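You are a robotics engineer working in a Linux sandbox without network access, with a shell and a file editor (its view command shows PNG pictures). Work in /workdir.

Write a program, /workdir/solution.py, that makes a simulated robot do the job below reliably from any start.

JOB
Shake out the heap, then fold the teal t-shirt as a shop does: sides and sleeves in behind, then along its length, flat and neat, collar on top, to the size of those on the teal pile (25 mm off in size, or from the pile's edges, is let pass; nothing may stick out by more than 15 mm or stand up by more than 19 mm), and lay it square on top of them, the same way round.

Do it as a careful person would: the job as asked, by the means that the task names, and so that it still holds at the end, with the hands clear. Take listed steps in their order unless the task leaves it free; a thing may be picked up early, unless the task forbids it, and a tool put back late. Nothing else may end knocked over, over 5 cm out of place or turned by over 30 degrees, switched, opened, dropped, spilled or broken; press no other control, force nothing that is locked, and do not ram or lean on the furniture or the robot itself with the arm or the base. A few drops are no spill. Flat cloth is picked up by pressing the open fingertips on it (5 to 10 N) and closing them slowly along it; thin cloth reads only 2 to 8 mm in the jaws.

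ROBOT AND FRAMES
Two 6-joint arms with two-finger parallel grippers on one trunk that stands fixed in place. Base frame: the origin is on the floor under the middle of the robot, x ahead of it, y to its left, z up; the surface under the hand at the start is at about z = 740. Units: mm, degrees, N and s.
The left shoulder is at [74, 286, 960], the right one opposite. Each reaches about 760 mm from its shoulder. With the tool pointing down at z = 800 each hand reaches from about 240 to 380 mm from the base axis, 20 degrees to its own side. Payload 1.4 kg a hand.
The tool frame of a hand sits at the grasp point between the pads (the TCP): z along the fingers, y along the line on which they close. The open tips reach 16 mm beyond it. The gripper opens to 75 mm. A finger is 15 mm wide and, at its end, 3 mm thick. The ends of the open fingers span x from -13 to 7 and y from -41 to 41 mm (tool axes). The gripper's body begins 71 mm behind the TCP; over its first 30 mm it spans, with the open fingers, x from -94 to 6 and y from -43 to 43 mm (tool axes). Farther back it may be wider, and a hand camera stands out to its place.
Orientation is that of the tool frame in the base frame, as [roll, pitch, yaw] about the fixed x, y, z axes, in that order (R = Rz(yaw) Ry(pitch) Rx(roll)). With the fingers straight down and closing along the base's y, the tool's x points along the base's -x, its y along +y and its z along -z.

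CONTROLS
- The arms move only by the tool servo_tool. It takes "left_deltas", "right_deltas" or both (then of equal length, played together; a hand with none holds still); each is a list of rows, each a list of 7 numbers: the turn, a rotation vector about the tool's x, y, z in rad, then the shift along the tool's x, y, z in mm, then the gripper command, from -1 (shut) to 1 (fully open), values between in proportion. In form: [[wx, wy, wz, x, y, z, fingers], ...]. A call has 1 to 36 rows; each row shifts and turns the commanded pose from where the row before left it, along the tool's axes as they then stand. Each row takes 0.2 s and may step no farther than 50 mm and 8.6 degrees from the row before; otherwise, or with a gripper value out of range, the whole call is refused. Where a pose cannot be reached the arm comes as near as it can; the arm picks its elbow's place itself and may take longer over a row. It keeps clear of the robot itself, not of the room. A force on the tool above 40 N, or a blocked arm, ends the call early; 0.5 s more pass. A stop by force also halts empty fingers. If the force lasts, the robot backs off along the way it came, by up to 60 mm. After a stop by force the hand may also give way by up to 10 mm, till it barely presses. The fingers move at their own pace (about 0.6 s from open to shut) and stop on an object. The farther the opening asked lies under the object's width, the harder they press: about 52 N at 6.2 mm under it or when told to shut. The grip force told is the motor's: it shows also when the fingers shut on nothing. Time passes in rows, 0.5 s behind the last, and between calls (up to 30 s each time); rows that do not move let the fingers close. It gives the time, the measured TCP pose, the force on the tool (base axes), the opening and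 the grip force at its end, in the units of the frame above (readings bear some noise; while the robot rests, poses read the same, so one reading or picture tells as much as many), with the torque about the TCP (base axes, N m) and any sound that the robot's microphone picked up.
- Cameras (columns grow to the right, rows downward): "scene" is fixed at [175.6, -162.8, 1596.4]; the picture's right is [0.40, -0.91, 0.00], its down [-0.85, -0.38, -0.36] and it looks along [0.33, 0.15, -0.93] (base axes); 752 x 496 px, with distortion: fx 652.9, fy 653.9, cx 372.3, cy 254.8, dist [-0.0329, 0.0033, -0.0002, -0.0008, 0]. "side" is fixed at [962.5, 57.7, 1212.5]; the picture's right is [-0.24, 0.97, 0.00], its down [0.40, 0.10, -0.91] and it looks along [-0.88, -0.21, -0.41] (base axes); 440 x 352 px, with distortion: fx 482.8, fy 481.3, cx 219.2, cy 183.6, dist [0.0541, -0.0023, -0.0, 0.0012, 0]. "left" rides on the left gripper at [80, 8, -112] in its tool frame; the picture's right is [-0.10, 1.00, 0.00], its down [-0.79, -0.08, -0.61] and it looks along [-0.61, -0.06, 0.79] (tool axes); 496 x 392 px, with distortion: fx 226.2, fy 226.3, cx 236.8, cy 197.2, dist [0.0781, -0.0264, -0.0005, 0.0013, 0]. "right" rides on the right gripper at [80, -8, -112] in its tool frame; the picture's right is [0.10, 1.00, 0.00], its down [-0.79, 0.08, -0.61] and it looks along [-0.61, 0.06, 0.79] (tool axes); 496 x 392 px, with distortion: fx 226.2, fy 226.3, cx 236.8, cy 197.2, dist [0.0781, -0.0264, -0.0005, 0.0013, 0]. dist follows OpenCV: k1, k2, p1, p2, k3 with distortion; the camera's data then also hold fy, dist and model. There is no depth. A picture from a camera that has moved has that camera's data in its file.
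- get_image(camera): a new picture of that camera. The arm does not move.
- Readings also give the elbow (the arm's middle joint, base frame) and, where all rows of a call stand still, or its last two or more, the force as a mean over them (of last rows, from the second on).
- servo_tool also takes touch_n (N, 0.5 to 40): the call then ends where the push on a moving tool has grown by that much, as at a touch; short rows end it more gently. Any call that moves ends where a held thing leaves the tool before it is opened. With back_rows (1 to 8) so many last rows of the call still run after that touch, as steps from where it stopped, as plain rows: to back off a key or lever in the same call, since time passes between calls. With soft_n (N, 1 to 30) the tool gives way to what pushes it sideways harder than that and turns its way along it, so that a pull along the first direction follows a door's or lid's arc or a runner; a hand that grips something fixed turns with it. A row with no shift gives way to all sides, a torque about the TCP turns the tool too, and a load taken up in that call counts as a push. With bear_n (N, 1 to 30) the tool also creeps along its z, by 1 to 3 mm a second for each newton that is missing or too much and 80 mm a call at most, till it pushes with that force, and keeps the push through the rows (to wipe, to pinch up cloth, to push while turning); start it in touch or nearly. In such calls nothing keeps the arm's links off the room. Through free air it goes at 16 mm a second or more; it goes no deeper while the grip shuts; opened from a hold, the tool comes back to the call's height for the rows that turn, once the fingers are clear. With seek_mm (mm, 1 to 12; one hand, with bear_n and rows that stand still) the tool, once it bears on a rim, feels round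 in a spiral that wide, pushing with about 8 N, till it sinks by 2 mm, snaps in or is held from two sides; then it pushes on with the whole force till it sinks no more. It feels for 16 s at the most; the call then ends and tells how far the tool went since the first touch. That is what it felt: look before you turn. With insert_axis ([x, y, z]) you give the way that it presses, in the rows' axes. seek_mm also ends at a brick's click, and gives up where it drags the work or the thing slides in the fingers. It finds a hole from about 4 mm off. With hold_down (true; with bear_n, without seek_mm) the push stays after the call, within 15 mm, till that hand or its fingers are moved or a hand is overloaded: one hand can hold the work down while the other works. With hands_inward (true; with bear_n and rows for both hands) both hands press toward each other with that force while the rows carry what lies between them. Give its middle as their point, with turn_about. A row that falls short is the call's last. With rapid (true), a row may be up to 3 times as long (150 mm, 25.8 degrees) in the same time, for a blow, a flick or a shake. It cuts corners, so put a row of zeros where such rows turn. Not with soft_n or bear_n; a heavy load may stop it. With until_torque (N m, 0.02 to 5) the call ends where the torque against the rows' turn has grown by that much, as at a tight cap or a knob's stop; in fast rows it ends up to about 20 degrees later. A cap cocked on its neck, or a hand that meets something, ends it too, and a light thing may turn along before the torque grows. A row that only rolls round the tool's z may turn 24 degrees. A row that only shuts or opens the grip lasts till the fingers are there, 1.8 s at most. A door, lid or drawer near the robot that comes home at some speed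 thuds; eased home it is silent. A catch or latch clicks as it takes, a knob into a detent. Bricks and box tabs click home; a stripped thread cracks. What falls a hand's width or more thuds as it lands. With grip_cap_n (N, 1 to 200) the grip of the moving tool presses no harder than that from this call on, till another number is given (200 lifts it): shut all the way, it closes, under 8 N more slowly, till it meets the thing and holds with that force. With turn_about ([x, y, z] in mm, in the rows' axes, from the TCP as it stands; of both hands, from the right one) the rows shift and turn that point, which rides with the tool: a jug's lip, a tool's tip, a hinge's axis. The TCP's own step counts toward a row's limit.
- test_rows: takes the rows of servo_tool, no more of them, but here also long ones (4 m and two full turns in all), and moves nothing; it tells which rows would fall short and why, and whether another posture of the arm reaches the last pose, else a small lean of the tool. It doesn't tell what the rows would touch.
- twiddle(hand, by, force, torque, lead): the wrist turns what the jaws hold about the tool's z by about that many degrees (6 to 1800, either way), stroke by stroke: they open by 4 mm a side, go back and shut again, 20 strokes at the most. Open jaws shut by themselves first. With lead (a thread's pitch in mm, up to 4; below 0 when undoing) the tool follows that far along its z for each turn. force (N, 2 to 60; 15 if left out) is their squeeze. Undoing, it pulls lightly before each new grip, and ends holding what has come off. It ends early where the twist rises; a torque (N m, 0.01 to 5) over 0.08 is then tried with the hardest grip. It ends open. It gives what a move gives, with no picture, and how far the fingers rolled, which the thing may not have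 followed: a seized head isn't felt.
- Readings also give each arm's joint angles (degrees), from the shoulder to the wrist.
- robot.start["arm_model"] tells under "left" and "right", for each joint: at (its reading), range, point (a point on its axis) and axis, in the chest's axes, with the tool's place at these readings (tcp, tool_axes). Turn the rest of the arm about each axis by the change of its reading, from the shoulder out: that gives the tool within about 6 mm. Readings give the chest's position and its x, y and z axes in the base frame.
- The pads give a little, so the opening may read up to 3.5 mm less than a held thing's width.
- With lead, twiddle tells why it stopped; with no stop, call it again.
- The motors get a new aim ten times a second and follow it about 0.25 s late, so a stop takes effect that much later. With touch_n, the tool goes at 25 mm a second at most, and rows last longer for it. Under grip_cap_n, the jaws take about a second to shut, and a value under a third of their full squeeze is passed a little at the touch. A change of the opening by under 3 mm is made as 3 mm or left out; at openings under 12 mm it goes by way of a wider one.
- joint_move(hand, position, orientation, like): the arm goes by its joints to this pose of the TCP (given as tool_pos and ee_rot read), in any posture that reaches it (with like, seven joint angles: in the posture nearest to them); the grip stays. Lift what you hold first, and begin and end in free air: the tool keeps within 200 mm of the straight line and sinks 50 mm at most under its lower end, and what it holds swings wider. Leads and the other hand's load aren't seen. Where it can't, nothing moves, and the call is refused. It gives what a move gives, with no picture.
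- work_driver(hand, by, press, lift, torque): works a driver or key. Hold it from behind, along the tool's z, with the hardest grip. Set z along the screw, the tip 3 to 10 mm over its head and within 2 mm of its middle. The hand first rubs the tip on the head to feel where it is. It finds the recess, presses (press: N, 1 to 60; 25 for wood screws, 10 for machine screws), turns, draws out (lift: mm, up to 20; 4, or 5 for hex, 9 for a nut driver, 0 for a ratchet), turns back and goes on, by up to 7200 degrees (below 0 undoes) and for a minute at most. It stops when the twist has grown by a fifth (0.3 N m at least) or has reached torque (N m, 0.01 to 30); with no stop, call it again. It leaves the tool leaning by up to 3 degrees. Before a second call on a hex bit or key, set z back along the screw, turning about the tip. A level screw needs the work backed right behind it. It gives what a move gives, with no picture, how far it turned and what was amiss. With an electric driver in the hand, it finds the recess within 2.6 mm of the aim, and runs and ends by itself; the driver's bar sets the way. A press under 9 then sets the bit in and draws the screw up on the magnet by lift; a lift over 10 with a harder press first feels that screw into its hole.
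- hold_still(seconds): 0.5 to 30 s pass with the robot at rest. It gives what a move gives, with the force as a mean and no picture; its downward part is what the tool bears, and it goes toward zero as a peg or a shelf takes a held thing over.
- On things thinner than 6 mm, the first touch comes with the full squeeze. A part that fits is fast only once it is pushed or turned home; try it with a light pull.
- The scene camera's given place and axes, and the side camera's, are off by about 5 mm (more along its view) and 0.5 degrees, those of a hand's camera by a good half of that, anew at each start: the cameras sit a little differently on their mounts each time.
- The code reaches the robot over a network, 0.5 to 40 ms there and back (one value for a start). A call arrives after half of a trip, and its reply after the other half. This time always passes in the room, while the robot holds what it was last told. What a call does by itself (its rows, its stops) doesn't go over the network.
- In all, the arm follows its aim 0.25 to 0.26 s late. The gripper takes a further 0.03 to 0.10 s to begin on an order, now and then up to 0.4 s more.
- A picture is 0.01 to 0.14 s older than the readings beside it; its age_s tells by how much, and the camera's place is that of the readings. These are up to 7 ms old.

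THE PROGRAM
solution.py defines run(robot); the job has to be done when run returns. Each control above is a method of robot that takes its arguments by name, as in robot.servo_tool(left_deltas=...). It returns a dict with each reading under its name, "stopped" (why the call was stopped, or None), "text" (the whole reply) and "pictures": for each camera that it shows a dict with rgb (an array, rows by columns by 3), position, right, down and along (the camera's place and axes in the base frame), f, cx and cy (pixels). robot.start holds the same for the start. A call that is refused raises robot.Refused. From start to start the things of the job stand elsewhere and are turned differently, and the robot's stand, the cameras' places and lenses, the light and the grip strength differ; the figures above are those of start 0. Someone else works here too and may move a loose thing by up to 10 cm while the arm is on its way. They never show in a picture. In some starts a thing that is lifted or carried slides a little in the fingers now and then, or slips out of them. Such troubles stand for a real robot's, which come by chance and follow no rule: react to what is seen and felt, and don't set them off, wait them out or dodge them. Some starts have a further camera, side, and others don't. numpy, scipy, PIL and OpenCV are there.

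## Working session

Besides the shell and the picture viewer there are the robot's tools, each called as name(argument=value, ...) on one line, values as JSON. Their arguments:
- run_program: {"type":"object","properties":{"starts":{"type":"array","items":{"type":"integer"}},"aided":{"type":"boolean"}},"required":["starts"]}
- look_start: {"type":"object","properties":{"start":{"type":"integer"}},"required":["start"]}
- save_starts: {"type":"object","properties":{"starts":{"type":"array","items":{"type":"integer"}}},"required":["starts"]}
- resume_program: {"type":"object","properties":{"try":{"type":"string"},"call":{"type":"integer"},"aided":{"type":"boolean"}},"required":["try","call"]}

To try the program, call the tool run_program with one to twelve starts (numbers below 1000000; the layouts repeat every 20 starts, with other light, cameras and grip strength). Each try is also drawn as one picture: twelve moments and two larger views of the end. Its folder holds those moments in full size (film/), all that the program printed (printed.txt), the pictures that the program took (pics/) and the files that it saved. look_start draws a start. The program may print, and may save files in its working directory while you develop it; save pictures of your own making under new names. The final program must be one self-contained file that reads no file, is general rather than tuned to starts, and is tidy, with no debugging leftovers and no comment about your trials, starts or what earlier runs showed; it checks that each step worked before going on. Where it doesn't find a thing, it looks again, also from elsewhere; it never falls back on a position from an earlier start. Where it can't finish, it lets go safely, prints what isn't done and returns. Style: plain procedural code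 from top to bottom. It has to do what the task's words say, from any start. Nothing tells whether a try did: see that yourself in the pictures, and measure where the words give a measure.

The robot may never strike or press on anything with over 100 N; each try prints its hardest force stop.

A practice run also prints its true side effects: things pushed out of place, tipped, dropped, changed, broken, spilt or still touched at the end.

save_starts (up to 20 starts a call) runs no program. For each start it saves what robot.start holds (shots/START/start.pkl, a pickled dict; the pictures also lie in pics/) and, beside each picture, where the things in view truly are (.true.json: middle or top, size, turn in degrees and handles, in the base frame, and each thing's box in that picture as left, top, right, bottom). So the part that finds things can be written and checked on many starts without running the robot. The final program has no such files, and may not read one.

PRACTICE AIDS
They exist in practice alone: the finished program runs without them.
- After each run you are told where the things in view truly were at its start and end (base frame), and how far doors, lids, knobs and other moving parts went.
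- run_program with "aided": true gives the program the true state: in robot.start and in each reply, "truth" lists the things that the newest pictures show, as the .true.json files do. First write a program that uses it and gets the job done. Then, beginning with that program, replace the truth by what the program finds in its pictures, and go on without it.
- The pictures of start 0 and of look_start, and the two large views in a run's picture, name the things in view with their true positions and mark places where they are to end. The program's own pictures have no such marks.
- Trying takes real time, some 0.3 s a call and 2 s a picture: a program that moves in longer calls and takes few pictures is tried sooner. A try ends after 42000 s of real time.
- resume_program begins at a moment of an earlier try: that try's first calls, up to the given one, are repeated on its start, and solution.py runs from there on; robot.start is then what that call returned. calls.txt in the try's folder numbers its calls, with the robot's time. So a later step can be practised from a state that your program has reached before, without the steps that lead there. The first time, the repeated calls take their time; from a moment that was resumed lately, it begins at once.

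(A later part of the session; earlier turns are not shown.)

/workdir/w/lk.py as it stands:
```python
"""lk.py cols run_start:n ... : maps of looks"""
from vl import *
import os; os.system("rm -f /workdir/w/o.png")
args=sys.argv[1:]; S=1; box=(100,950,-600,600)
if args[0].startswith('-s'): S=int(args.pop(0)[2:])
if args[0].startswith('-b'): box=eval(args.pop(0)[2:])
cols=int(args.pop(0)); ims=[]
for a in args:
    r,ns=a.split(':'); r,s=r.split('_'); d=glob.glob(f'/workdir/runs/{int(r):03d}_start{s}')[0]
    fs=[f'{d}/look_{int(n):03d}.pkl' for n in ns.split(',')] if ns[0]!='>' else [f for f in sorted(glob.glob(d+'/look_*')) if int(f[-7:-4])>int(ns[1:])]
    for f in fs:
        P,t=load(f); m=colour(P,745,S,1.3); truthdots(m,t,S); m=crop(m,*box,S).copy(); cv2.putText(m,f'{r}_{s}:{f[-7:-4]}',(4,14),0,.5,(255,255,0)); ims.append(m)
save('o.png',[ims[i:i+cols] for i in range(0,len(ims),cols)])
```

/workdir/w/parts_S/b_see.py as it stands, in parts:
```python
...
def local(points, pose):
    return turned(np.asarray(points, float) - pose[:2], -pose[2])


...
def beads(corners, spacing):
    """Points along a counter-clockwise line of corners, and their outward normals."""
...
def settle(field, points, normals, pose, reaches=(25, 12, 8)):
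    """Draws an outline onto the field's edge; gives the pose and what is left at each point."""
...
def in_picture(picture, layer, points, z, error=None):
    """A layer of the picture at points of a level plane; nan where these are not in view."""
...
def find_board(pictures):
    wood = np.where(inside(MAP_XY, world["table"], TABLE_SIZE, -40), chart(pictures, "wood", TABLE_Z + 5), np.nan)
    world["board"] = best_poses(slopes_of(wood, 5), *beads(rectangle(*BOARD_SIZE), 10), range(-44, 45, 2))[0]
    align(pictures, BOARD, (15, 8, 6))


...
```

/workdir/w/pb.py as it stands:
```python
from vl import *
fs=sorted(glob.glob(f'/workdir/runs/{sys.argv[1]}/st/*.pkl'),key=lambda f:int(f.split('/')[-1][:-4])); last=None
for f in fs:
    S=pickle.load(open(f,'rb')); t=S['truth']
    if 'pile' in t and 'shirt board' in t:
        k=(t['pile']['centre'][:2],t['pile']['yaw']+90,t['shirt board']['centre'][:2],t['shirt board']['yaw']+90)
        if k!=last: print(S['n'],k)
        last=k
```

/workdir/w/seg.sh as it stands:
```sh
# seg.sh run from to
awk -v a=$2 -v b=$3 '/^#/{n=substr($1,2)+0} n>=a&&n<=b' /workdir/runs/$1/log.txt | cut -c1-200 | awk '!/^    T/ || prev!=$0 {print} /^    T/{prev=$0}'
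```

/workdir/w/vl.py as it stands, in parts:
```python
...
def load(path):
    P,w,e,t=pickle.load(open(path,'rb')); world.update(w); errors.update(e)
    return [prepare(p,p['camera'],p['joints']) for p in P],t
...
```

View /workdir/w/o3.png

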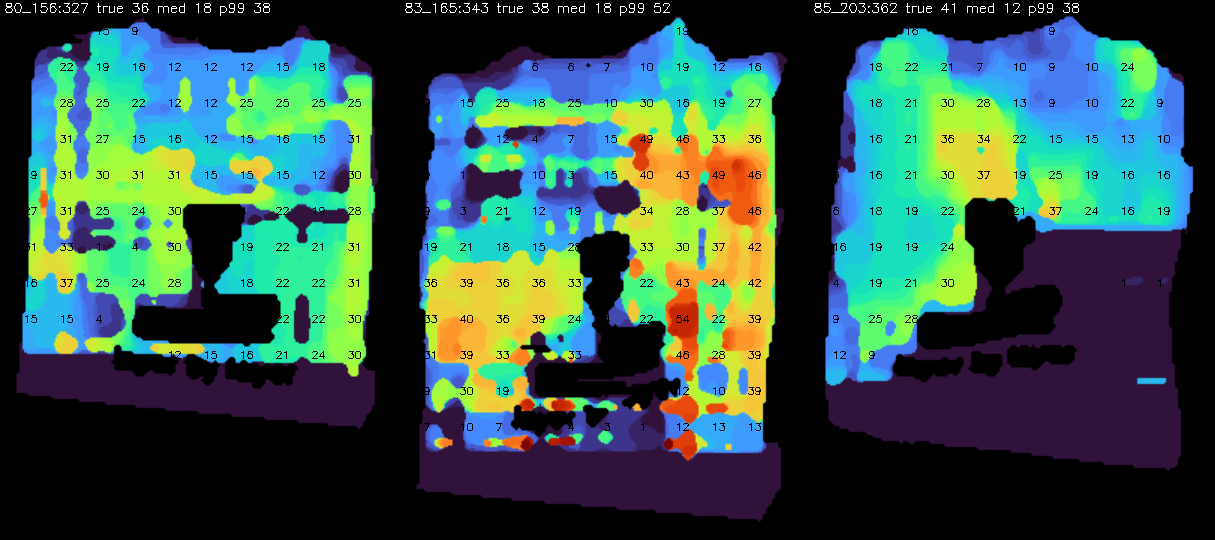

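View /workdir/w/o.png

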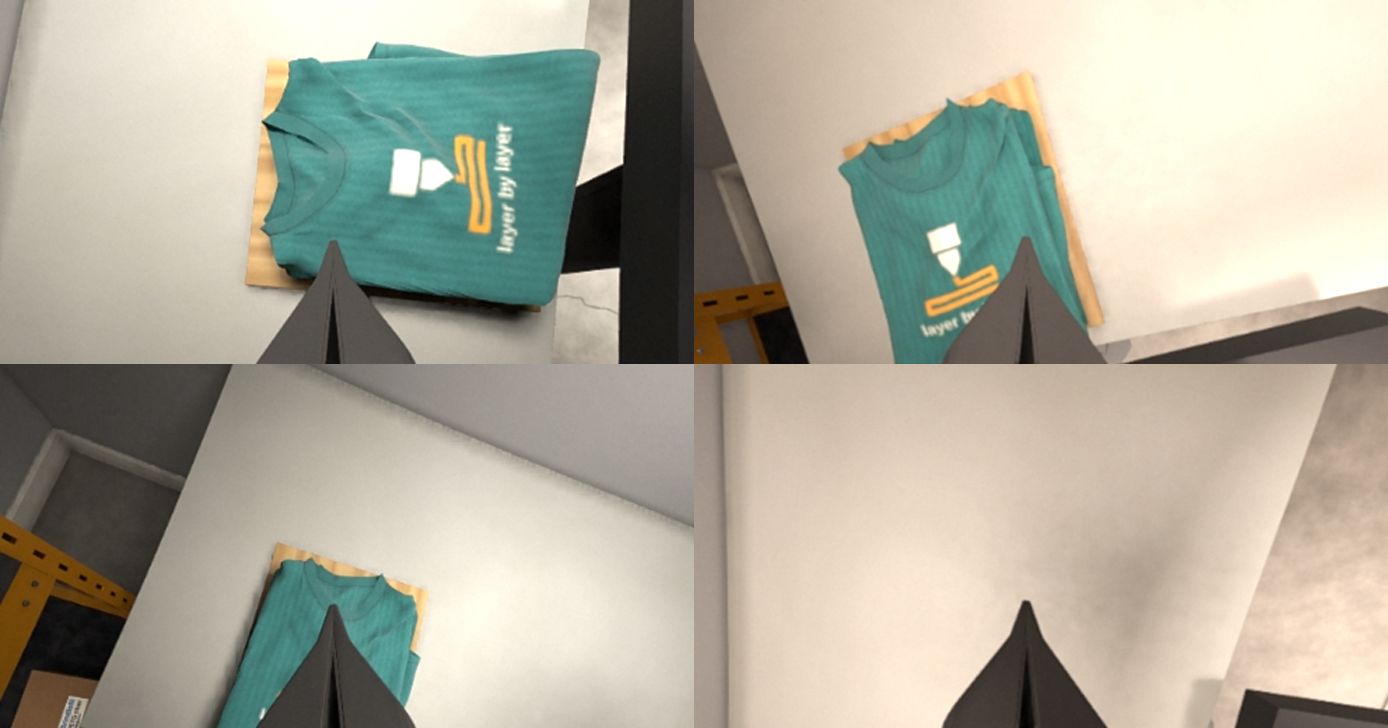

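```bash
cd /workdir; for r in runs/08[6-9]*; do echo $r; awk '/^skim/{if($2==0)printf "\n"; printf "%.1f ",$3-740}' $r/log.txt; echo; done; sh w/seg.sh 089_start232 449 468 | cut -c1-150; cat w/vl.py; cat w/ed.py
```

```text
runs/086_start203

runs/087_start203

runs/088_start211

runs/088_start220

runs/089_start224

4.4 4.9 5.1 4.8 4.8 5.2 4.8 
13.6 13.9 13.8 13.7 12.0 10.8 9.1 6.8 5.5 5.4 
8.1 7.9 7.9 7.7 7.5 6.7 6.0 5.5 5.0 4.7 
4.6 4.6 4.6 4.7 4.2 4.3 4.0 5.0 
runs/089_start232

6.9 2.3 2.9 5.1 5.6 5.4 5.3 5.5 5.5 
4.4 1.6 1.0 1.0 1.0 2.3 
3.9 4.9 4.7 4.9 12.2 11.1 10.5 10.0 10.1 
2.9 3.8 3.5 4.0 10.2 10.4 10.5 9.6 9.5 
5.2 2.1 2.3 2.3 3.0 3.5 4.9 
3.7 1.3 1.4 1.6 1.7 4.2 5.6 5.4 5.0 5.4 
3.2 2.8 3.4 3.2 3.5 5.0 
39.7 40.0 40.1 40.6 40.6 41.9 43.3 44.6 46.2 46.9 
39.3 39.2 39.5 39.3 39.0 38.9 38.6 
4.9 3.9 3.4 3.2 3.1 3.2 
39.4 39.2 38.8 38.9 38.3 38.5 
#449 2r 516.4s 4R  |l 334,260,1110 e-1,-1,-1 F2,-0,2 w41.2
#450 3r 518.1s 5R  |r 337,-300,1111 e0,-0,-0 F2,-0,1 w41.6
MARK scan2 450 23:03:53
    T [[494, 45, 793], [421, -72, 795], [486, -5, 802], [380, -9, 795]] neck [561, -32, 789] open 0.3 top 828.0
    board [406.0, 2.0, 744.0] -1.0 [407.6   3.3  -1.5]
board [407.6   3.3  -1.5] goal [ 545.  -381.8   13.1]
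#451 4r 519.4s 4R  |l 358,187,822 e5,2,5 F-1,1,1 w0.0
#452 15r 520.4s 2  |l 360,187,791 e6,1,25 F-0,5,17 w0.0
#453 25r 521.3s 2  |l 360,187,787 e6,1,42 F-3,10,29 w0.0
skim 0.0 779.7103792077618 10.05703346718693 736.0
#454 17r 522.0s 1  |l 361,175,787 e5,-3,43 F-2,9,28 w0.0
skim 8.0 779.9556148784662 8.718525921544623 735.0
#455 19r 522.7s 1  |l 363,164,787 e4,-3,44 F-3,10,27 w0.0
skim 18.0 780.1200560771716 8.20021307550906 734.0
#456 19r 523.5s 1  |l 367,146,788 e5,-7,46 F-2,9,26 w0.0
skim 32.0 780.5882931831011 8.199929869133301 733.0
#457 34r 524.4s 2  |l 372,123,788 e4,-7,47 F-2,8,24 w0.0
skim 55.0 780.6382070113054 6.62899580677788 732.0
#458 45r 525.6s 3  |l 380,84,790 e4,-10,49 F-2,8,23 w0.0
skim 90.0 781.8575156615246 6.189172589751028 731.0
#459 43r 527.0s 4  |l 393,31,792 e5,-13,51 F-4,6,20 w0.0
skim 140.0 783.290604920363 2.557348739546513 727.5573487395466
#460 55r 528.5s 5  |l 411,-31,794 e9,-15,56 F-4,7,16 w0.0
skim 200.0 784.6005428198265 -5.747819374332987 721.5573487395466
#461 58r 530.0s 5  |l 427,-91,796 e11,-16,64 F-4,6,16 w0.0
skim 260.0 786.2158603198322 -7.086811017482244 715.5573487395466
#462 35r 531.0s 2  |l 435,-120,798 e12,-20,71 F-3,6,16 w0.0
skim 286.5030355581947 786.8947306284291 -7.740166748060935 709.5573487395466
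#463 49r 532.7s 5  |l 432,-113,939 e0,-1,-2 F5,-3,1 w0.0
#464 5r 534.6s 7R  |l 336,259,1112 e2,-2,1 F1,0,2 w0.0
#465 2r 535.3s 0  |l 335,260,1111 e1,-1,-0 F2,-0,3 w0.0 |r 337,-300,1111 e0,-0,-0 F1,-0,1 w41.6
#466 4r 537.6s 9R  |l 468,168,1035 e-3,-0,1 F-2,0,-1 w0.0 |r 351,-114,1101 e-0,1,2 F0,0,2 w0.0
import sys,pickle; sys.path.insert(0,'/workdir/w'); sys.path.insert(0,'/workdir/w/parts')
import numpy as np, cv2, glob, importlib, os
for f in sorted(glob.glob('/workdir/w/parts/?_*.py')): exec('from %s import *'%os.path.basename(f)[:-3])
np.set_printoptions(precision=1,suppress=True,linewidth=200,legacy='1.25')
def load(path):
    P,w,e,t=pickle.load(open(path,'rb')); world.update(w); errors.update(e)
    return [prepare(p,p['camera'],p['joints']) for p in P],t
def px(p,s=1): # map image: x up, y left
    c=(np.asarray(p,float)[...,:2]-MAP_ORIGIN)/CELL
    return np.stack([(MAP_XY.shape[1]-1-c[...,1])*s,(MAP_XY.shape[0]-1-c[...,0])*s],-1)
def img(field,s=1):
    f=np.asarray(field,np.float32)
    if f.ndim==2: f=np.dstack([f]*3)
    bad=np.isnan(f).any(2); a=(np.nan_to_num(f).clip(0,1)*255).astype(np.uint8); a[bad]=(90,0,90)
    a=np.ascontiguousarray(a[::-1,::-1]); return cv2.resize(a,None,fx=s,fy=s,interpolation=cv2.INTER_CUBIC) if s!=1 else a
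def colour(P,z=743,s=1,gain=1.5): return img(chart(P,'colour',z).clip(0,9)**0.7*gain*0.7,s)
def line(a,pts,c=(255,0,0),s=1,closed=False): cv2.polylines(a,[(px(pts,s)*8+(s-1)*4).round().astype(np.int32)],closed,c,1,cv2.LINE_AA,3)
def dot(a,p,c=(255,0,0),s=1,r=3): cv2.circle(a,tuple((px(p,s)+(s-1)/2).round().astype(int)),r,c,1)
def crop(a,x0,x1,y0,y1,s=1):
    (u0,v0),(u1,v1)=px([(x1,y1),(x0,y0)],s).astype(int); return a[max(v0,0):v1,max(u0,0):u1]
def truthdots(a,t,s=1):
    sh=t.get('teal t-shirt')
    if sh and 'own_corners' in sh:
        for p in sh['own_corners']: dot(a,p,(255,255,0),s)
def save(name,rows):
    if isinstance(rows,np.ndarray): rows=[[rows]]
    R=[np.hstack([np.pad(a,((0,max(b.shape[0] for b in r)-a.shape[0]),(0,4),(0,0))) for a in r]) for r in rows]
    W=max(r.shape[1] for r in R); A=np.vstack([np.pad(r,((0,4),(0,W-r.shape[1]),(0,0))) for r in R])
    cv2.imwrite('/workdir/w/'+name,A[...,::-1])
import re
def sub(f,a,b,n=1):
    s=open(f).read(); assert s.count(a)>=1,(f,a); open(f,'w').write(s.replace(a,b) if n==0 else s.replace(a,b,n))
def fn(f,name,text):
    s=open(f).read(); m=re.search(r'^def %s\(.*?(\n\n\n|\Z)'%name,s,flags=re.S|re.M); assert m,(f,name)
    open(f,'w').write(s[:m.start()]+(text.strip('\n')+('\n\n\n' if m.end()<len(s) else '\n') if text else '')+s[m.end():])
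A,B,C,D=['/workdir/w/parts/'+n+'.py' for n in('a_motion','b_see','c_hands','d_shirt')]
```

```bash
cd /workdir; sh w/seg.sh 089_start224 274 305 | cut -c1-150; python3 w/pb.py 089_start224; grep -A3 "^CAL " runs/089_start224/log.txt | cut -c1-700
```

```text
#274 1r 329.1s 0  |l 334,261,1111 e0,-0,-0 F-1,-1,2 w0.0 |r 337,-302,1111 e0,-2,-0 F2,-0,0 w0.0
LOOK 274
    T [[896, 2, 755], [872, -117, 745], [891, -36, 747], [823, -50, 749]] neck [891, -81, 765] open 0.27 top 803.0
PEEK 274
packet [620.6 -54.7  -1.3] 93.5 -0.014261405072522371 [[-145, -149, -151, -153, -155, -152, -151, -152, -154, -155, -152, -149, -136, -132], [138, 149
board [ 322.9 -656.8   -3.9] goal [ 377.6 -357.7   -0. ]
#275 6r 332.2s 9R  |r 272,-833,818 e-0,-3,6 F1,-4,-0 w0.0
#276 2r 333.1s 2  |r 271,-834,769 e-1,-5,8 F-1,2,1 w0.0
#277 2r 334.1s 2  |r 271,-833,757 e-1,-3,16 F-3,4,6 w0.0
skim 0.0 753.6052061633721 7.429447725556703 736.0
#278 2r 334.8s 1  |r 272,-832,757 e-2,-11,17 F-2,-4,5 w0.0
skim 8.0 753.8576454554834 5.613226397711737 735.0
#279 3r 335.6s 1  |r 272,-831,757 e-5,-20,18 F-1,-5,5 w0.0
skim 18.0 753.8042916392162 5.456648296302309 734.0
#280 2r 336.3s 1  |r 272,-829,757 e-7,-30,19 F-2,-3,4 w0.0
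skim 32.0 753.7265340778519 1.5421032218615056 729.5421032218615
#281 2r 337.2s 2R  |r 282,-816,760 e-5,-40,22 F-1,-7,3 w0.0
skim 55.0 752.0442394787186 -0.5772790965985242 723.5421032218615
#282 3r 338.4s 3  |r 297,-784,759 e2,-41,27 F-1,-5,4 w0.0
skim 90.0 750.827294464986 1.3028394018101412 718.8449426236716
#283 4r 339.7s 4  |r 314,-740,757 e9,-46,29 F0,-5,5 w0.0
skim 140.0 749.0831823491329 3.3707324639182654 717.6324927384569
#284 5r 341.3s 5  |r 331,-692,757 e12,-56,28 F-1,-6,6 w0.0
skim 200.0 746.8340367985508 4.330730680292298 719.6291866201984
#285 5r 342.9s 5  |r 350,-627,756 e18,-49,25 F-2,-5,6 w0.0
skim 260.0 745.5177756691586 3.6586049159099376 722.2700158669497
#286 3r 343.8s 2  |r 354,-608,756 e17,-49,22 F0,-5,6 w0.0
skim 279.06840947603814 745.4222285709361 3.3283857999604254 724.676173095974
#287 4r 345.5s 6  |r 354,-620,932 e-1,-0,-9 F-0,-0,-2 w0.0
#288 3r 347.3s 6R  |r 341,-300,1108 e4,0,-3 F1,-1,2 w0.0
#289 4r 349.6s 9R  |l 471,169,1035 e-0,-0,1 F-1,-1,-1 w0.0 |r 350,-118,1101 e-1,-2,1 F0,1,2 w0.0
#292 8r 353.3s 15R  |l 371,88,1201 e1,-2,-4 F1,-1,1 w0.0 |r 440,-519,1088 e-4,1,1 F-2,1,-1 w0.0
#295 5r 355.5s 8R  |l 335,261,1112 e1,-0,1 F2,0,2 w0.0 |r 339,-302,1110 e2,-2,-1 F1,-1,0 w0.0
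LOOK 295
board [ 377.2 -448.4    2. ] goal [402.6 -57.7  -0. ]
#296 4r 357.8s 6R  |r 366,-630,829 e4,-2,7 F3,-2,1 w0.0
#297 2r 358.8s 2  |r 364,-630,777 e3,-1,7 F-2,3,0 w0.0
#298 2r 359.7s 2  |r 362,-630,760 e1,-1,11 F-0,2,2 w0.0
skim 0.0 748.1015188495743 -1.8207942041501057 733.3984811504257
#299 2r 360.4s 1  |r 362,-629,759 e0,-7,15 F-6,5,3 w0.0
skim 8.0 747.8506150735649 1.7763263677579484 731.8241924446188
#300 2r 361.2s 1  |r 364,-628,760 e2,-15,16 F2,-5,6 w0.0
skim 18.0 747.9040552716398 7.654940321190008 733.420137172979
#301 2r 361.9s 1  |r 364,-626,760 e1,-27,15 F1,-8,6 w0.0
skim 32.0 747.7424631249463 5.866079497178582 735.1776740480327
#302 3r 362.8s 2  |r 368,-611,760 e4,-35,13 F2,-8,6 w0.0
skim 55.0 747.5114815179231 5.811517353826319 737.1661925301096
#303 4r 364.0s 3  |r 373,-578,759 e7,-37,10 F1,-7,3 w0.0
skim 90.0 746.6823521897994 1.232845373100746 736.2166857134109
#304 6r 365.3s 4  |r 380,-532,758 e11,-40,10 F-2,-7,6 w0.0
skim 140.0 745.9528932236833 4.298407350355045 739.0621998400827
#305 6r 366.9s 5  |r 386,-465,757 e13,-33,7 F2,-7,6 w0.0
skim 200.0 745.4578053520576 3.5156609811539212 741.6200554691791
8 ([337.0, -593.0], -4.0, [345.0, -598.0], -5.0)
31 ([332.0, -609.0], -4.0, [339.0, -614.0], -5.0)
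32 ([318.0, -644.0], -3.0, [326.0, -649.0], -4.0)
33 ([316.0, -651.0], -3.0, [324.0, -656.0], -4.0)
282 ([326.0, -625.0], -2.0, [334.0, -629.0], -3.0)
283 ([339.0, -581.0], 0.0, [347.0, -585.0], -1.0)
284 ([352.0, -534.0], 2.0, [360.0, -538.0], 0.0)
285 ([366.0, -467.0], 3.0, [374.0, -471.0], 2.0)
286 ([369.0, -448.0], 4.0, [378.0, -452.0], 3.0)
287 ([370.0, -444.0], 3.0, [378.0, -448.0], 2.0)
303 ([372.0, -416.0], 4.0, [380.0, -420.0], 2.0)
304 ([375.0, -370.0], 4.0, [383.0, -374.0], 3.0)
305 ([375.0, -303.0], 4.0, [384.0, -306.0], 3.0)
306 ([380.0, -233.0], 0.0, [388.0, -236.0], -2.0)
307 ([383.0, -207.0], -2.0, [392.0, -210.0], -3.0)
308 ([383.0, -207.0], -2.0, [391.0, -210.0], -3.0)
323 ([385.0, -199.0], -2.0, [393.0, -202.0], -3.0)
324 ([391.0, -160.0], -3.0, [399.0, -163.0], -4.0)
325 ([398.0, -109.0], -5.0, [406.0, -111.0], -6.0)
326 ([405.0, -56.0], -7.0, [413.0, -59.0], -8.0)
CAL {'table': array([ 534.3, -423. ,  -11.8]), 'board': array([ 343.1, -599.5,   -5. ])} {'left': array([-0.4, -0.2, -0. ,  1. ,  0.9, -2.8, -0.7, -1.9,  0. , -0.2,  0.1, -0. ,  0.7,  3.4,  3.2]), 'right': array([-0.1, -0.6, -0.2,  0.3,  2.1, -0.9,  1.2,  0.9,  1.2,  0.1, -0.1, -0. , -0.4, -0.5, -2.9]), 'scene': array([ 0.3, -0.2, -0. , -1.5, -1.7, -0.5])} [-1.9 -1.5 -0. ]
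[445. 235.   0.]
MARK cal 24 21:25:04
    T [[525, -61, 744], [530, -169, 742], [407, -51, 752], [586, -99, 741]] neck [461, -256, 745] open 0.12 top 884.0
```

```bash
cd /workdir/w; cp -r parts parts_S2; cat > t_pile.py <<'E'
from vl import *
import time
SIDES=np.array([(130,143),(-186,143),(-186,-143),(130,-143)],float)
def fp(P,z):
    top=np.fmin.reduce([in_picture(p,'teal',MAP_XY,z) for p in P])
    return settle(top,*beads(SIDES,8),world['board'],(70,40,20,10))
for f in sorted(glob.glob('../runs/08[3-9]*/look_*.pkl')):
    S=pickle.load(open(f,'rb'))
    if len(S[0])!=4 or 'board' not in S[1]: continue
    P,t=load(f); find_board(P); p=t['pile']; true=np.array([*p['centre'][:2],p['yaw']+90]); o=[]
    for z in (785,778):
        q,off=fp(P,z); o+=[np.r_[local(q[:2],true),q[2]-true[2]],round(np.mean(np.abs(off)<5),2)]
    print(f[8:],true,*o,t['teal t-shirt']['centre'][2])
E
time python3 t_pile.py
```

```text
083_start165/look_036.pkl [ 312. -618.   -6.] [ 8.5  6.7 -1.8] 0.73 [ 4.2  2.9 -1.8] 0.74 784.0
083_start165/look_043.pkl [ 312. -618.   -6.] [ 8.3  5.7 -1.8] 0.73 [ 4.2  2.  -1.9] 0.72 784.0
083_start165/look_124.pkl [ 312. -618.   -6.] [ 8.2  6.5 -1.7] 0.73 [ 3.9  2.7 -1.9] 0.72 745.0
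083_start165/look_140.pkl [ 312. -618.   -6.] [ 9.   7.  -1.7] 0.73 [ 4.7  3.3 -1.8] 0.72 748.0
083_start165/look_155.pkl [ 312. -618.   -6.] [ 8.6  6.  -1.7] 0.73 [ 4.5  2.3 -1.8] 0.72 747.0
083_start165/look_198.pkl [ 312. -618.   -6.] [ 8.4  6.6 -1.8] 0.73 [ 4.3  2.7 -1.9] 0.72 754.0
083_start165/look_240.pkl [ 312. -618.   -6.] [ 8.5  6.6 -1.8] 0.73 [ 4.3  2.7 -1.8] 0.72 753.0
083_start165/look_252.pkl [ 353. -376.   -8.] [10.  -4.8  0.1] 0.59 [ 7.  -5.9  0.3] 0.66 753.0
083_start165/look_264.pkl [ 377. -134.   -6.] [12.4  6.6 -0.3] 0.72 [ 7.8  1.6 -1.1] 0.76 753.0
083_start165/look_276.pkl [387.  13.  -3.] [12.5  9.5 -0.8] 0.6 [ 7.5  3.3 -0.6] 0.6 753.0
083_start165/look_283.pkl [387.  13.  -3.] [12.7 10.2 -0.8] 0.61 [ 7.7  3.4 -0.6] 0.57 753.0
083_start165/look_356.pkl [ 372. -210.   -7.] [ 2.4 -5.7  0.7] 0.49 [ -0.7 -12.    1.1] 0.45 798.0
083_start165/look_368.pkl [ 353. -454.   -8.] [ 0.7 -6.7 -1.5] 0.51 [ -1.9 -12.9  -4.2] 0.61 798.0
083_start165/look_380.pkl [ 337. -588.  -10.] [  1.7 -14.8   1.2] 0.5 [ -9.  -19.4   0.1] 0.53 798.0
083_start177/look_036.pkl [ 392. -591.    0.] [ 8.3  7.7 -0.5] 0.82 [ 5.3  3.3 -0.8] 0.83 784.0
083_start177/look_043.pkl [ 392. -591.    0.] [ 8.3  7.9 -0.8] 0.83 [ 5.3  3.5 -0.8] 0.82 784.0
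083_start177/look_125.pkl [ 392. -591.    0.] [ 8.3  7.6 -0.6] 0.83 [ 5.3  3.2 -0.8] 0.82 745.0
083_start177/look_142.pkl [ 392. -591.    0.] [ 8.   7.9 -0.7] 0.82 [ 5.3  3.5 -0.8] 0.83 748.0
083_start177/look_157.pkl [ 392. -591.    0.] [ 8.2  7.5 -0.8] 0.82 [ 5.4  3.2 -0.9] 0.83 748.0
083_start177/look_198.pkl [ 392. -591.    0.] [ 8.2  7.4 -0.7] 0.82 [ 5.5  3.3 -0.8] 0.83 767.0
083_start177/look_211.pkl [ 392. -591.    0.] [ 8.   7.5 -0.7] 0.83 [ 5.1  3.2 -0.8] 0.83 767.0
084_start180/look_036.pkl [ 277. -651.   -8.] [ 7.4  2.7 -1.2] 0.59 [ 2.1 -5.5 -1.5] 0.52 784.0
084_start180/look_043.pkl [ 277. -651.   -8.] [ 6.9  3.2 -0.9] 0.59 [ 1.9 -9.   0.1] 0.61 784.0
084_start180/look_126.pkl [ 277. -651.   -8.] [ 6.8  2.2 -1.3] 0.59 [ 1.8 -9.  -0.1] 0.58 745.0
084_start180/look_142.pkl [ 277. -651.   -8.] [ 7.1  2.7 -1. ] 0.6 [ 2.  -9.3 -0.1] 0.62 747.0
084_start180/look_157.pkl [ 277. -651.   -8.] [ 7.6  2.8 -1.2] 0.58 [ 2.4 -5.5 -1.5] 0.48 747.0
084_start180/look_201.pkl [ 277. -651.   -8.] [ 7.3  2.9 -1.2] 0.59 [ 1.9 -6.  -1.7] 0.5 752.0
084_start180/look_243.pkl [ 277. -651.   -8.] [ 7.6  2.8 -1.2] 0.59 [ 2.5 -8.2  0.1] 0.58 752.0
084_start199/look_036.pkl [ 546. -573.    9.] [ 7.8  6.9 -1.2] 0.82 [ 6.7  1.6 -1.6] 0.8 784.0
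084_start199/look_048.pkl [ 543. -587.    6.] [ 8.   7.4 -1.2] 0.8 [ 7.   1.8 -1.6] 0.78 784.0
084_start199/look_055.pkl [ 543. -587.    6.] [ 7.3  7.  -1.3] 0.8 [ 6.3  1.3 -1.8] 0.78 784.0
084_start199/look_139.pkl [ 543. -587.    6.] [ 7.5  6.5 -1.4] 0.8 [ 6.8  0.9 -1.8] 0.78 744.0
084_start199/look_156.pkl [ 543. -587.    6.] [ 7.8  6.8 -1.4] 0.8 [ 7.   1.8 -1.7] 0.78 747.0
084_start199/look_171.pkl [ 543. -587.    6.] [ 7.5  5.6 -1.4] 0.8 [ 6.7  1.1 -1.7] 0.78 747.0
084_start199/look_215.pkl [ 543. -587.    6.] [ 7.8  5.9 -1.5] 0.8 [ 6.9  1.4 -1.8] 0.78 754.0
084_start199/look_257.pkl [ 543. -587.    6.] [ 7.3  6.4 -1.5] 0.8 [ 6.4  1.5 -1.8] 0.79 753.0
084_start199/look_272.pkl [ 543. -587.    6.] [ 7.5  6.7 -1.4] 0.8 [ 6.7  1.6 -1.7] 0.78 753.0
084_start199/look_290.pkl [ 543. -587.    6.] [ 7.6  6.5 -1.3] 0.8 [ 6.8  1.4 -1.6] 0.78 765.0
085_start203/look_036.pkl [ 391. -597.    3.] [ 7.9  3.9 -0.5] 0.83 [ 4.5  0.3 -0.7] 0.81 784.0
085_start203/look_043.pkl [ 391. -597.    3.] [ 7.7  4.1 -0.6] 0.83 [ 4.5  0.5 -0.7] 0.79 784.0
085_start203/look_123.pkl [ 391. -597.    3.] [ 8.2  3.9 -0.6] 0.83 [ 4.7  0.2 -0.7] 0.8 744.0
085_start203/look_140.pkl [ 391. -597.    3.] [ 7.9  4.  -0.6] 0.83 [ 4.4  0.5 -0.7] 0.81 747.0
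085_start203/look_155.pkl [ 391. -597.    3.] [ 8.9  4.3 -0.6] 0.83 [ 5.3  0.7 -0.7] 0.8 747.0
085_start203/look_199.pkl [ 391. -597.    3.] [ 7.9  4.1 -0.6] 0.81 [ 4.7  0.5 -0.7] 0.8 754.0
085_start203/look_212.pkl [ 391. -597.    3.] [ 8.2  4.1 -0.6] 0.8 [ 4.9  0.5 -0.7] 0.79 754.0
085_start203/look_227.pkl [ 391. -597.    3.] [ 7.8  3.8 -0.6] 0.81 [ 4.7  0.  -0.6] 0.81 754.0
085_start203/look_269.pkl [ 391. -597.    3.] [ 8.1  3.7 -0.5] 0.81 [ 5.2 -0.2 -0.6] 0.8 753.0
085_start203/look_281.pkl [ 386. -356.    1.] [ 9.4  4.3 -0.8] 0.62 [ 6.1 -6.8  0.4] 0.66 753.0
085_start203/look_293.pkl [ 400. -115.    0.] [9.  6.4 0.4] 0.63 [ 4.8  1.4 -0.4] 0.57 753.0
085_start203/look_305.pkl [400.  16.   0.] [ 9.   8.  -0.4] 0.62 [ 4.7  1.2 -0.4] 0.68 753.0
085_start203/look_312.pkl [400.  16.   0.] [ 9.   7.5 -0.3] 0.61 [ 4.7  1.2 -0.4] 0.69 753.0
085_start203/look_362.pkl [400.  16.   0.] [-11.6   3.4  -3.7] 0.49 [-16.1   3.7  -3.3] 0.47 801.0
085_start203/look_374.pkl [ 386. -208.   -4.] [ 42.9 155.9 -22.6] 0.09 [ 26.6 173.7 -13.6] 0.14 799.0
085_start203/look_386.pkl [ 381. -235.   -8.] [ 33.5 172.6 -15.3] 0.11 [ 26.8 172.2 -13. ] 0.13 799.0
085_start203/look_398.pkl [ 381. -239.   -8.] [ 33.8 173.3 -15.5] 0.12 [ 27.2 172.7 -13.3] 0.12 799.0
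085_start203/look_410.pkl [ 381. -240.   -8.] [ 48.7 148.  -24.8] 0.06 [ 37.8 154.4 -20.2] 0.1 799.0
085_start203/look_424.pkl [ 380. -243.   -9.] [ 60.  163.5 -21.9] 0.05 [ 24.9 172.8 -12.4] 0.11 798.0
085_start203/look_436.pkl [ 365. -436.   -8.] [ 53.5 148.5 -27.6] 0.1 [ 61.3 123.7 -34.6] 0.11 799.0
085_start203/look_448.pkl [ 342. -646.   -6.] [ 26.2 134.8 -22.5] 0.13 [ 14.  154.3 -13.2] 0.12 800.0
085_start203/look_460.pkl [ 351. -637.   -5.] [ 16.6 170.6  -9.5] 0.16 [ 30.1 125.  -26.9] 0.13 799.0
085_start213/look_036.pkl [ 511. -541.    6.] [ 6.4  4.9 -1.3] 0.87 [ 5.3  1.  -1.7] 0.91 784.0
085_start213/look_048.pkl [ 489. -576.    1.] [ 6.2  6.6 -0.9] 0.86 [ 4.5  2.6 -1.1] 0.85 784.0
085_start213/look_060.pkl [ 477. -513.   -6.] [ 6.4  4.4 -1.2] 0.87 [ 5.6  1.2 -1.6] 0.91 784.0
085_start213/look_072.pkl [ 427. -602.   -1.] [ 5.8  6.2 -1.1] 0.87 [ 3.1  2.3 -1.4] 0.86 784.0
085_start213/look_079.pkl [ 427. -602.   -1.] [ 6.5  6.7 -1.1] 0.88 [ 3.7  2.9 -1.2] 0.85 784.0
085_start213/look_134.pkl [ 427. -602.   -1.] [ 5.9  6.5 -1.1] 0.87 [ 3.1  2.5 -1.3] 0.85 746.0
085_start213/look_152.pkl [ 427. -602.   -1.] [ 6.   6.2 -1.1] 0.88 [ 3.2  2.2 -1.4] 0.87 768.0
085_start213/look_234.pkl [ 427. -602.   -1.] [ 5.8  6.4 -1.1] 0.87 [ 3.   2.4 -1.3] 0.86 746.0
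085_start213/look_257.pkl [ 427. -602.   -1.] [ 5.8  6.  -1.2] 0.87 [ 3.   2.1 -1.4] 0.86 746.0
085_start213/look_274.pkl [ 427. -602.   -1.] [ 5.9  6.4 -1.1] 0.87 [ 3.   2.5 -1.4] 0.86 748.0
085_start213/look_289.pkl [ 427. -602.   -1.] [ 5.8  6.4 -1.2] 0.87 [ 3.1  2.5 -1.4] 0.86 748.0
085_start213/look_332.pkl [ 427. -602.   -1.] [ 6.3  6.4 -1.1] 0.87 [ 3.4  2.5 -1.4] 0.84 753.0
085_start213/look_374.pkl [ 427. -602.   -1.] [ 5.9  6.6 -1.1] 0.88 [ 3.   2.7 -1.3] 0.85 753.0
085_start213/look_386.pkl [ 424. -394.   -9.] [  38.3 -173.    20.1] 0.1 [  36.9 -180.1   19.4] 0.1 753.0
085_start213/look_398.pkl [ 400. -147.  -12.] [  42.  -169.9   21.5] 0.08 [  37.4 -177.9   20.2] 0.09 753.0
085_start213/look_410.pkl [401.  96. -10.] [  45.5 -167.    22.2] 0.11 [  41.8 -168.6   22.9] 0.11 753.0
085_start213/look_422.pkl [401.  99. -10.] [  44.2 -167.1   21.6] 0.1 [  41.  -169.4   22.3] 0.1 753.0
085_start213/look_434.pkl [397. 138.  -9.] [  37.8 -167.8   20.7] 0.12 [  33.  -170.    20.8] 0.1 753.0
085_start213/look_446.pkl [397. 138.  -9.] [  36.7 -167.7   19.6] 0.11 [  33.6 -170.1   20.5] 0.1 753.0
085_start213/look_458.pkl [397. 138.  -9.] [  32.4 -167.9   17.9] 0.1 [  34.4 -169.5   21.5] 0.11 753.0
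085_start213/look_470.pkl [397. 138.  -9.] [  36.7 -168.3   20.3] 0.11 [  31.1 -170.1   20. ] 0.09 753.0
085_start213/look_482.pkl [397. 138.  -9.] [  38.  -167.1   20.6] 0.11 [  31.7 -170.2   19.5] 0.09 753.0
085_start213/look_494.pkl [397. 138.  -9.] [  33.8 -166.9   18.1] 0.09 [  34.  -169.3   21. ] 0.1 753.0
085_start213/look_506.pkl [397. 138.  -9.] [  40.6 -166.6   22.2] 0.12 [  35.1 -169.5   21.7] 0.1 753.0
085_start213/look_518.pkl [397. 138.  -9.] [  40.6 -165.1   21.6] 0.12 [  35.  -169.4   21.3] 0.1 753.0
085_start213/look_530.pkl [397. 138.  -9.] [  37.2 -167.5   20.2] 0.11 [  34.3 -167.8   21.3] 0.1 753.0
085_start213/look_542.pkl [397. 138.  -9.] [  32.7 -166.9   18. ] 0.1 [  36.3 -167.6   22. ] 0.11 753.0
085_start213/look_555.pkl [397. 138.  -9.] [  40.2 -165.8   21.1] 0.12 [  36.7 -167.7   21.9] 0.12 753.0
086_start203/look_125.pkl [ 391. -597.    3.] [ 7.9  4.1 -0.6] 0.82 [ 4.6  0.5 -0.7] 0.8 744.0
086_start203/look_159.pkl [ 391. -597.    3.] [ 25.7 -19.7   4.8] 0.0 [ 25.7 -19.7   4.8] 0.0 747.0
086_start203/look_166.pkl [ 391. -597.    3.] [ 8.   4.5 -0.5] 0.83 [ 4.6  0.8 -0.7] 0.81 747.0
087_start203/look_125.pkl [ 391. -597.    3.] [ 8.   4.1 -0.6] 0.82 [ 4.6  0.5 -0.7] 0.8 744.0
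087_start203/look_148.pkl [ 391. -597.    3.] [13.1 -5.7 -0.3] 0.0 [13.1 -5.7 -0.3] 0.0 747.0
088_start211/look_039.pkl [ 422. -578.   -4.] [ 6.1  3.6 -0.9] 0.9 [ 4.9 -0.2 -1. ] 0.9 784.0
088_start211/look_048.pkl [ 422. -578.   -4.] [ 6.   4.2 -1. ] 0.9 [ 4.6  0.4 -1. ] 0.9 784.0
088_start211/look_135.pkl [ 422. -578.   -4.] [ 6.2  3.4 -1. ] 0.9 [ 4.8 -0.2 -0.9] 0.89 745.0
088_start211/look_156.pkl [ 422. -578.   -4.] [ 6.4  4.1 -0.9] 0.87 [ 5.1  0.4 -0.9] 0.89 747.0
088_start211/look_173.pkl [ 422. -578.   -4.] [ 6.1  4.  -1. ] 0.91 [ 4.9  0.3 -1. ] 0.9 747.0
088_start220/look_051.pkl [ 306. -618.  -11.] [8.1 8.4 0.4] 0.69 [3.8 3.6 0.4] 0.71 784.0
088_start220/look_060.pkl [ 306. -618.  -11.] [7.9 8.3 0.4] 0.7 [3.6 3.6 0.5] 0.72 784.0
088_start220/look_149.pkl [ 306. -618.  -11.] [8.2 8.3 0.3] 0.65 [3.9 3.6 0.4] 0.65 745.0
088_start220/look_171.pkl [ 306. -618.  -11.] [7.9 8.4 0.4] 0.66 [3.8 3.7 0.4] 0.66 748.0
088_start220/look_188.pkl [ 306. -618.  -11.] [8.2 7.9 0.4] 0.66 [3.9 3.5 0.5] 0.66 746.0
088_start220/look_203.pkl [ 306. -618.  -11.] [8.  8.6 0.5] 0.67 [3.7 3.8 0.5] 0.67 746.0
089_start224/look_044.pkl [ 316. -651.   -3.] [ 8.2  4.9 -0.3] 0.63 [ 4.6 -7.9  0.9] 0.63 784.0
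089_start224/look_053.pkl [ 316. -651.   -3.] [ 8.2  4.9 -0.4] 0.62 [ 4.5 -7.7  0.9] 0.61 784.0
089_start224/look_146.pkl [ 316. -651.   -3.] [ 8.2  5.1 -0.3] 0.69 [ 4.8 -8.4  0.9] 0.68 745.0
089_start224/look_167.pkl [ 316. -651.   -3.] [ 8.3  4.8 -0.5] 0.7 [ 4.9 -8.   0.7] 0.68 747.0
089_start224/look_184.pkl [ 316. -651.   -3.] [ 8.   4.6 -0.4] 0.69 [ 4.5 -9.   0.4] 0.7 747.0
089_start224/look_230.pkl [ 316. -651.   -3.] [ 8.1  4.3 -0.6] 0.69 [ 4.6 -8.8  0.4] 0.7 754.0
089_start224/look_274.pkl [ 316. -651.   -3.] [ 8.3  5.  -0.4] 0.65 [ 4.6 -7.5  1. ] 0.65 753.0
089_start224/look_295.pkl [ 370. -444.    3.] [ 9.6  3.9 -1.3] 0.59 [ 6.5  1.3 -2.1] 0.65 753.0
089_start224/look_316.pkl [ 383. -207.   -2.] [ 9.8  6.4 -0.4] 0.82 [ 5.9  1.6 -0.8] 0.8 753.0
089_start224/look_335.pkl [405. -56.  -7.] [ 8.7 -7.   0. ] 0.51 [ 4.6  1.4 -0. ] 0.57 753.0
089_start224/look_342.pkl [405. -56.  -7.] [ 9.  -7.1  0.1] 0.52 [ 5.  -2.4  0.7] 0.59 753.0
089_start232/look_046.pkl [ 468. -565.    1.] [ 5.8  4.5 -0.9] 0.89 [ 3.7  0.9 -1.1] 0.89 784.0
089_start232/look_063.pkl [ 452. -595.    2.] [ 6.1  5.8 -0.9] 0.88 [ 3.7  1.9 -1.1] 0.84 784.0
089_start232/look_072.pkl [ 452. -595.    2.] [ 6.   5.7 -0.9] 0.88 [ 3.5  1.7 -1.3] 0.84 784.0
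089_start232/look_162.pkl [ 452. -595.    2.] [ 5.9  6.  -1.1] 0.87 [ 3.4  1.8 -1.4] 0.84 745.0
089_start232/look_183.pkl [ 452. -595.    2.] [ 5.8  6.  -1.1] 0.86 [ 3.5  1.9 -1.4] 0.85 748.0
089_start232/look_200.pkl [ 452. -595.    2.] [ 6.1  5.4 -1. ] 0.87 [ 3.7  1.4 -1.3] 0.84 747.0
089_start232/look_245.pkl [ 452. -595.    2.] [ 6.   5.3 -1. ] 0.87 [ 3.9  1.4 -1.3] 0.85 754.0
089_start232/look_289.pkl [ 452. -595.    2.] [ 6.   6.  -1.1] 0.87 [ 3.5  2.  -1.4] 0.85 753.0
089_start232/look_309.pkl [ 469. -460.  -14.] [ 7.4 -3.1 -0.2] 0.75 [ 6.5 -2.4 -2.5] 0.75 753.0
089_start232/look_329.pkl [ 439. -323.   -9.] [ 8.8  2.2 -2.2] 0.61 [ 7.1 -3.5 -2.3] 0.72 753.0
089_start232/look_347.pkl [ 396. -234.  -10.] [ 9.7  6.1 -1.5] 0.79 [ 6.8  1.7 -1.6] 0.84 753.0
089_start232/look_368.pkl [410.   8. -11.] [13.1  7.5 -0.6] 0.62 [ 9.4  0.5 -0.3] 0.75 753.0
089_start232/look_385.pkl [407.  63.  -9.] [12.3  7.1 -0.8] 0.62 [ 8.3  0.8 -0.7] 0.75 753.0
089_start232/look_392.pkl [407.  63.  -9.] [13.1  7.1 -0.9] 0.62 [ 9.   0.9 -0.7] 0.76 753.0
089_start232/look_444.pkl [406.  63.  -9.] [-14.  -54.8   4.3] 0.53 [-18.1 -61.5   4.1] 0.49 791.0
089_start232/look_473.pkl [ 484. -236.  -11.] [ -7.4 -54.    4.4] 0.43 [ -7.7 -59.6   4.8] 0.47 790.0
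089_start232/look_491.pkl [ 528. -318.   -6.] [ -5.7 -56.7   3.1] 0.45 [ -5.3 -65.1   3. ] 0.46 789.0
089_start232/look_508.pkl [ 531. -304.   -5.] [ -6.2 -55.3   3.8] 0.45 [ -6.  -62.2   3.8] 0.42 790.0
089_start232/look_525.pkl [ 542. -330.   -4.] [ -7.4 -53.5   3.4] 0.45 [ -7.2 -61.3   3.7] 0.45 789.0
real	1m6.319s
user	1m3.555s
sys	0m5.155s
```

```bash
cd /workdir; grep -H "^widths\|^packet\|^lane\|^overlap\|^fold \|^strip" runs/08[5-9]*/log.txt | cut -c6-330 | awk '!s[$0]++'
```

```text
085_start203/log.txt:fold [(161.0, -100), (153.0, -500)] slack [ 0.3 12.7] [682.1 296.1  -2.1]
085_start203/log.txt:strip [684.2 299.2  -3.3] [684.2 299.2  -3.3]
085_start203/log.txt:widths [270.5, 279.5, 280.0]
085_start203/log.txt:lane 117.75 {'left': -644.5, 'right': -649.0} [776.7 284.7 -40.4] [768.2 291.4 -37.9] 275.5
085_start203/log.txt:overlap -40 57.5 3.5102157409200148
085_start203/log.txt:overlap 22.25 87.5 -0.5753804496557157
085_start203/log.txt:overlap 45.25 {'left': 2.4125815791892022, 'right': -2.4125815791892022}
085_start203/log.txt:overlap (93.5, 0.021217154938084952)
085_start203/log.txt:packet [430.4  -3.8  10.7] 98.0 -0.024312896405919913 [[-144, -145, -145, -145, -146, -146, -146, -145, -142, -140, -137, -132, -131, -130], [129, 143, 143, 141, 140, 140, 145, 144, 140, 139, 137, 135, 131, 127]]
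085_start203/log.txt:packet [447.1   9.2  -0.9] 97.0 -0.04824826336454219 [[-144, -145, -145, -145, -145, -145, -145, -143, -140, -138, -135, -131, -130, -130], [130, 142, 144, 143, 141, 141, 141, 140, 139, 138, 137, 134, 130, 127]]
085_start203/log.txt:packet [626.7  15.7  -3.2] 95.5 -0.10435540069686362 [[-143, -142, -143, -142, -142, -143, -144, -144, -141, -139, -135, -129, -131, -131], [118, 143, 143, 145, 142, 142, 142, 141, 140, 139, 137, 134, 131, 128]]
085_start213/log.txt:fold [(154.0, -100), (153.0, -500)] slack [-30.2  -7.5] [678.3 307.8   1.5]
085_start213/log.txt:strip [671.5 308.    1.3] [671.5 308.   -1.3]
085_start213/log.txt:widths [284.5, 286.0, 280.0]
085_start213/log.txt:lane 112.25 {'left': -643.5, 'right': -659.0} [768.  300.9 -39.4] [760.8 306.4 -37.4] 288.5
085_start213/log.txt:overlap -40 100.0 9.138377377043035
085_start213/log.txt:overlap -40.0 102.5 6.867508067073346
085_start213/log.txt:overlap -40.0 {'left': 12.543057491289272, 'right': -12.543057491289272}
085_start213/log.txt:overlap (104.0, 0.053358722956000276)
085_start213/log.txt:packet [350.9   7.8   4.1] 104.5 0.05647840531561436 [[-155, -156, -152, -144, -144, -145, -147, -148, -148, -148, -148, -148, -148, -135], [155, 154, 155, 155, 154, 154, 155, 155, 156, 158, 157, 149, 147, 143]]
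085_start213/log.txt:packet [615.3  35.6   1.6] 103.0 0.08461538461538448 [[-153, -154, -155, -153, -151, -149, -149, -148, -147, -146, -147, -146, -147, -136], [149, 154, 155, 154, 154, 153, 153, 153, 154, 156, 157, 151, 146, 145]]
086_start203/log.txt:fold [(161.0, -100), (153.0, -500)] slack [ 0.5 13. ] [682.6 296.2  -2.2]
086_start203/log.txt:strip [684.7 299.3  -3.3] [684.7 299.3  -3.3]
086_start203/log.txt:strip [692.9 303.3  -2.3]
087_start203/log.txt:fold [(161.0, -100), (153.0, -500)] slack [ 0.5 13. ] [682.5 296.2  -2.2]
087_start203/log.txt:strip [684.6 299.3  -3.3] [684.6 299.3  -3.3]
088_start211/log.txt:fold [(163.0, -100), (159.0, -500)] slack [-4.7  6.9] [681.5 300.4  -2.1]
088_start211/log.txt:strip [684.6 301.9  -2.7] [684.6 301.9  -2.8]
088_start211/log.txt:widths [290.0, 288.0, 289.0]
088_start211/log.txt:lane 121.0 {'left': -646.0, 'right': -643.0} [775.4 291.9 -39.7] [765.1 300.  -37.2] 290.0
088_start220/log.txt:fold [(145.0, -100), (140.0, -500)] slack [-15.9 -20.4] [701.9 268.9  -1.1]
088_start220/log.txt:strip [687.2 271.2  -1.8] [687.2 271.2  -3.1]
088_start220/log.txt:widths [295.5, 293.5, 306.0]
089_start224/log.txt:fold [(146.0, -100), (134.0, -500)] slack [-13.2  -7.9] [695.6 232.9  -1.8]
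089_start224/log.txt:strip [683.8 238.1  -3.6] [683.8 238.1  -3.6]
089_start224/log.txt:widths [284.0, 288.5, 294.0]
089_start224/log.txt:lane 128.0 {'left': -638.5, 'right': -646.5} [767.5 236.9 -38. ] [768.5 235.5 -37. ]
089_start224/log.txt:overlap -40 83.0 2.033510365993827
089_start224/log.txt:overlap -16.0 97.5 1.915121063864048
089_start224/log.txt:overlap -13.0 {'left': 3.5285309132160743, 'right': -3.5285309132160743}
089_start224/log.txt:overlap (100.0, -0.03493031358884876)
089_start224/log.txt:packet [413.3 -44.2  -2.5] 98.5 -0.011401389308366367 [[-149, -150, -151, -152, -152, -153, -154, -154, -154, -153, -151, -145, -143, -126], [146, 150, 151, 151, 150, 150, 147, 148, 147, 147, 146, 142, 138, 136]]
089_start224/log.txt:packet [620.6 -54.7  -1.3] 93.5 -0.014261405072522371 [[-145, -149, -151, -153, -155, -152, -151, -152, -154, -155, -152, -149, -136, -132], [138, 149, 151, 152, 153, 152, 152, 146, 144, 143, 142, 140, 133, 136]]
089_start232/log.txt:fold [(137.0, -100), (141.0, -500)] slack [ 0.6 -3. ] [683.9 307.    1.5]
089_start232/log.txt:strip [658.9 304.7   2.1] [658.9 304.7   0.1]
089_start232/log.txt:widths [288.0, 285.0, 288.0]
089_start232/log.txt:lane 119.25 {'left': -637.0, 'right': -656.5} [758.3 308.7 -36.2] [737.4 322.1 -31. ]
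089_start232/log.txt:overlap -40 81.5 7.840475091263896
089_start232/log.txt:overlap -13.75 96.0 6.29931084327695
089_start232/log.txt:overlap -7.75 {'left': 11.77168361805074, 'right': -11.77168361805074}
089_start232/log.txt:overlap (97.5, 0.11055347091932441)
089_start232/log.txt:packet [408.8  19.7  -1.6] 100.5 0.06052631578947371 [[-142, -142, -144, -145, -147, -149, -148, -146, -146, -146, -138, -134, -130, -134], [141, 143, 143, 144, 143, 145, 145, 146, 143, 142, 140, 138, 135, 131]]
089_start232/log.txt:packet [621.7   4.4   0.5] 95.0 0.05830206378986912 [[-142, -145, -146, -148, -147, -146, -146, -146, -145, -144, -140, -136, -129, -134], [139, 143, 145, 146, 145, 146, 146, 144, 141, 139, 138, 136, 134, 130]]
```

```bash
cd /workdir/w; python3 lk.py -s2 -b400,1050,-300,300 3 '89_232:245,289' '89_224:230,274' '85_203:269' '85_213:374'
```

```text
(no output)
```

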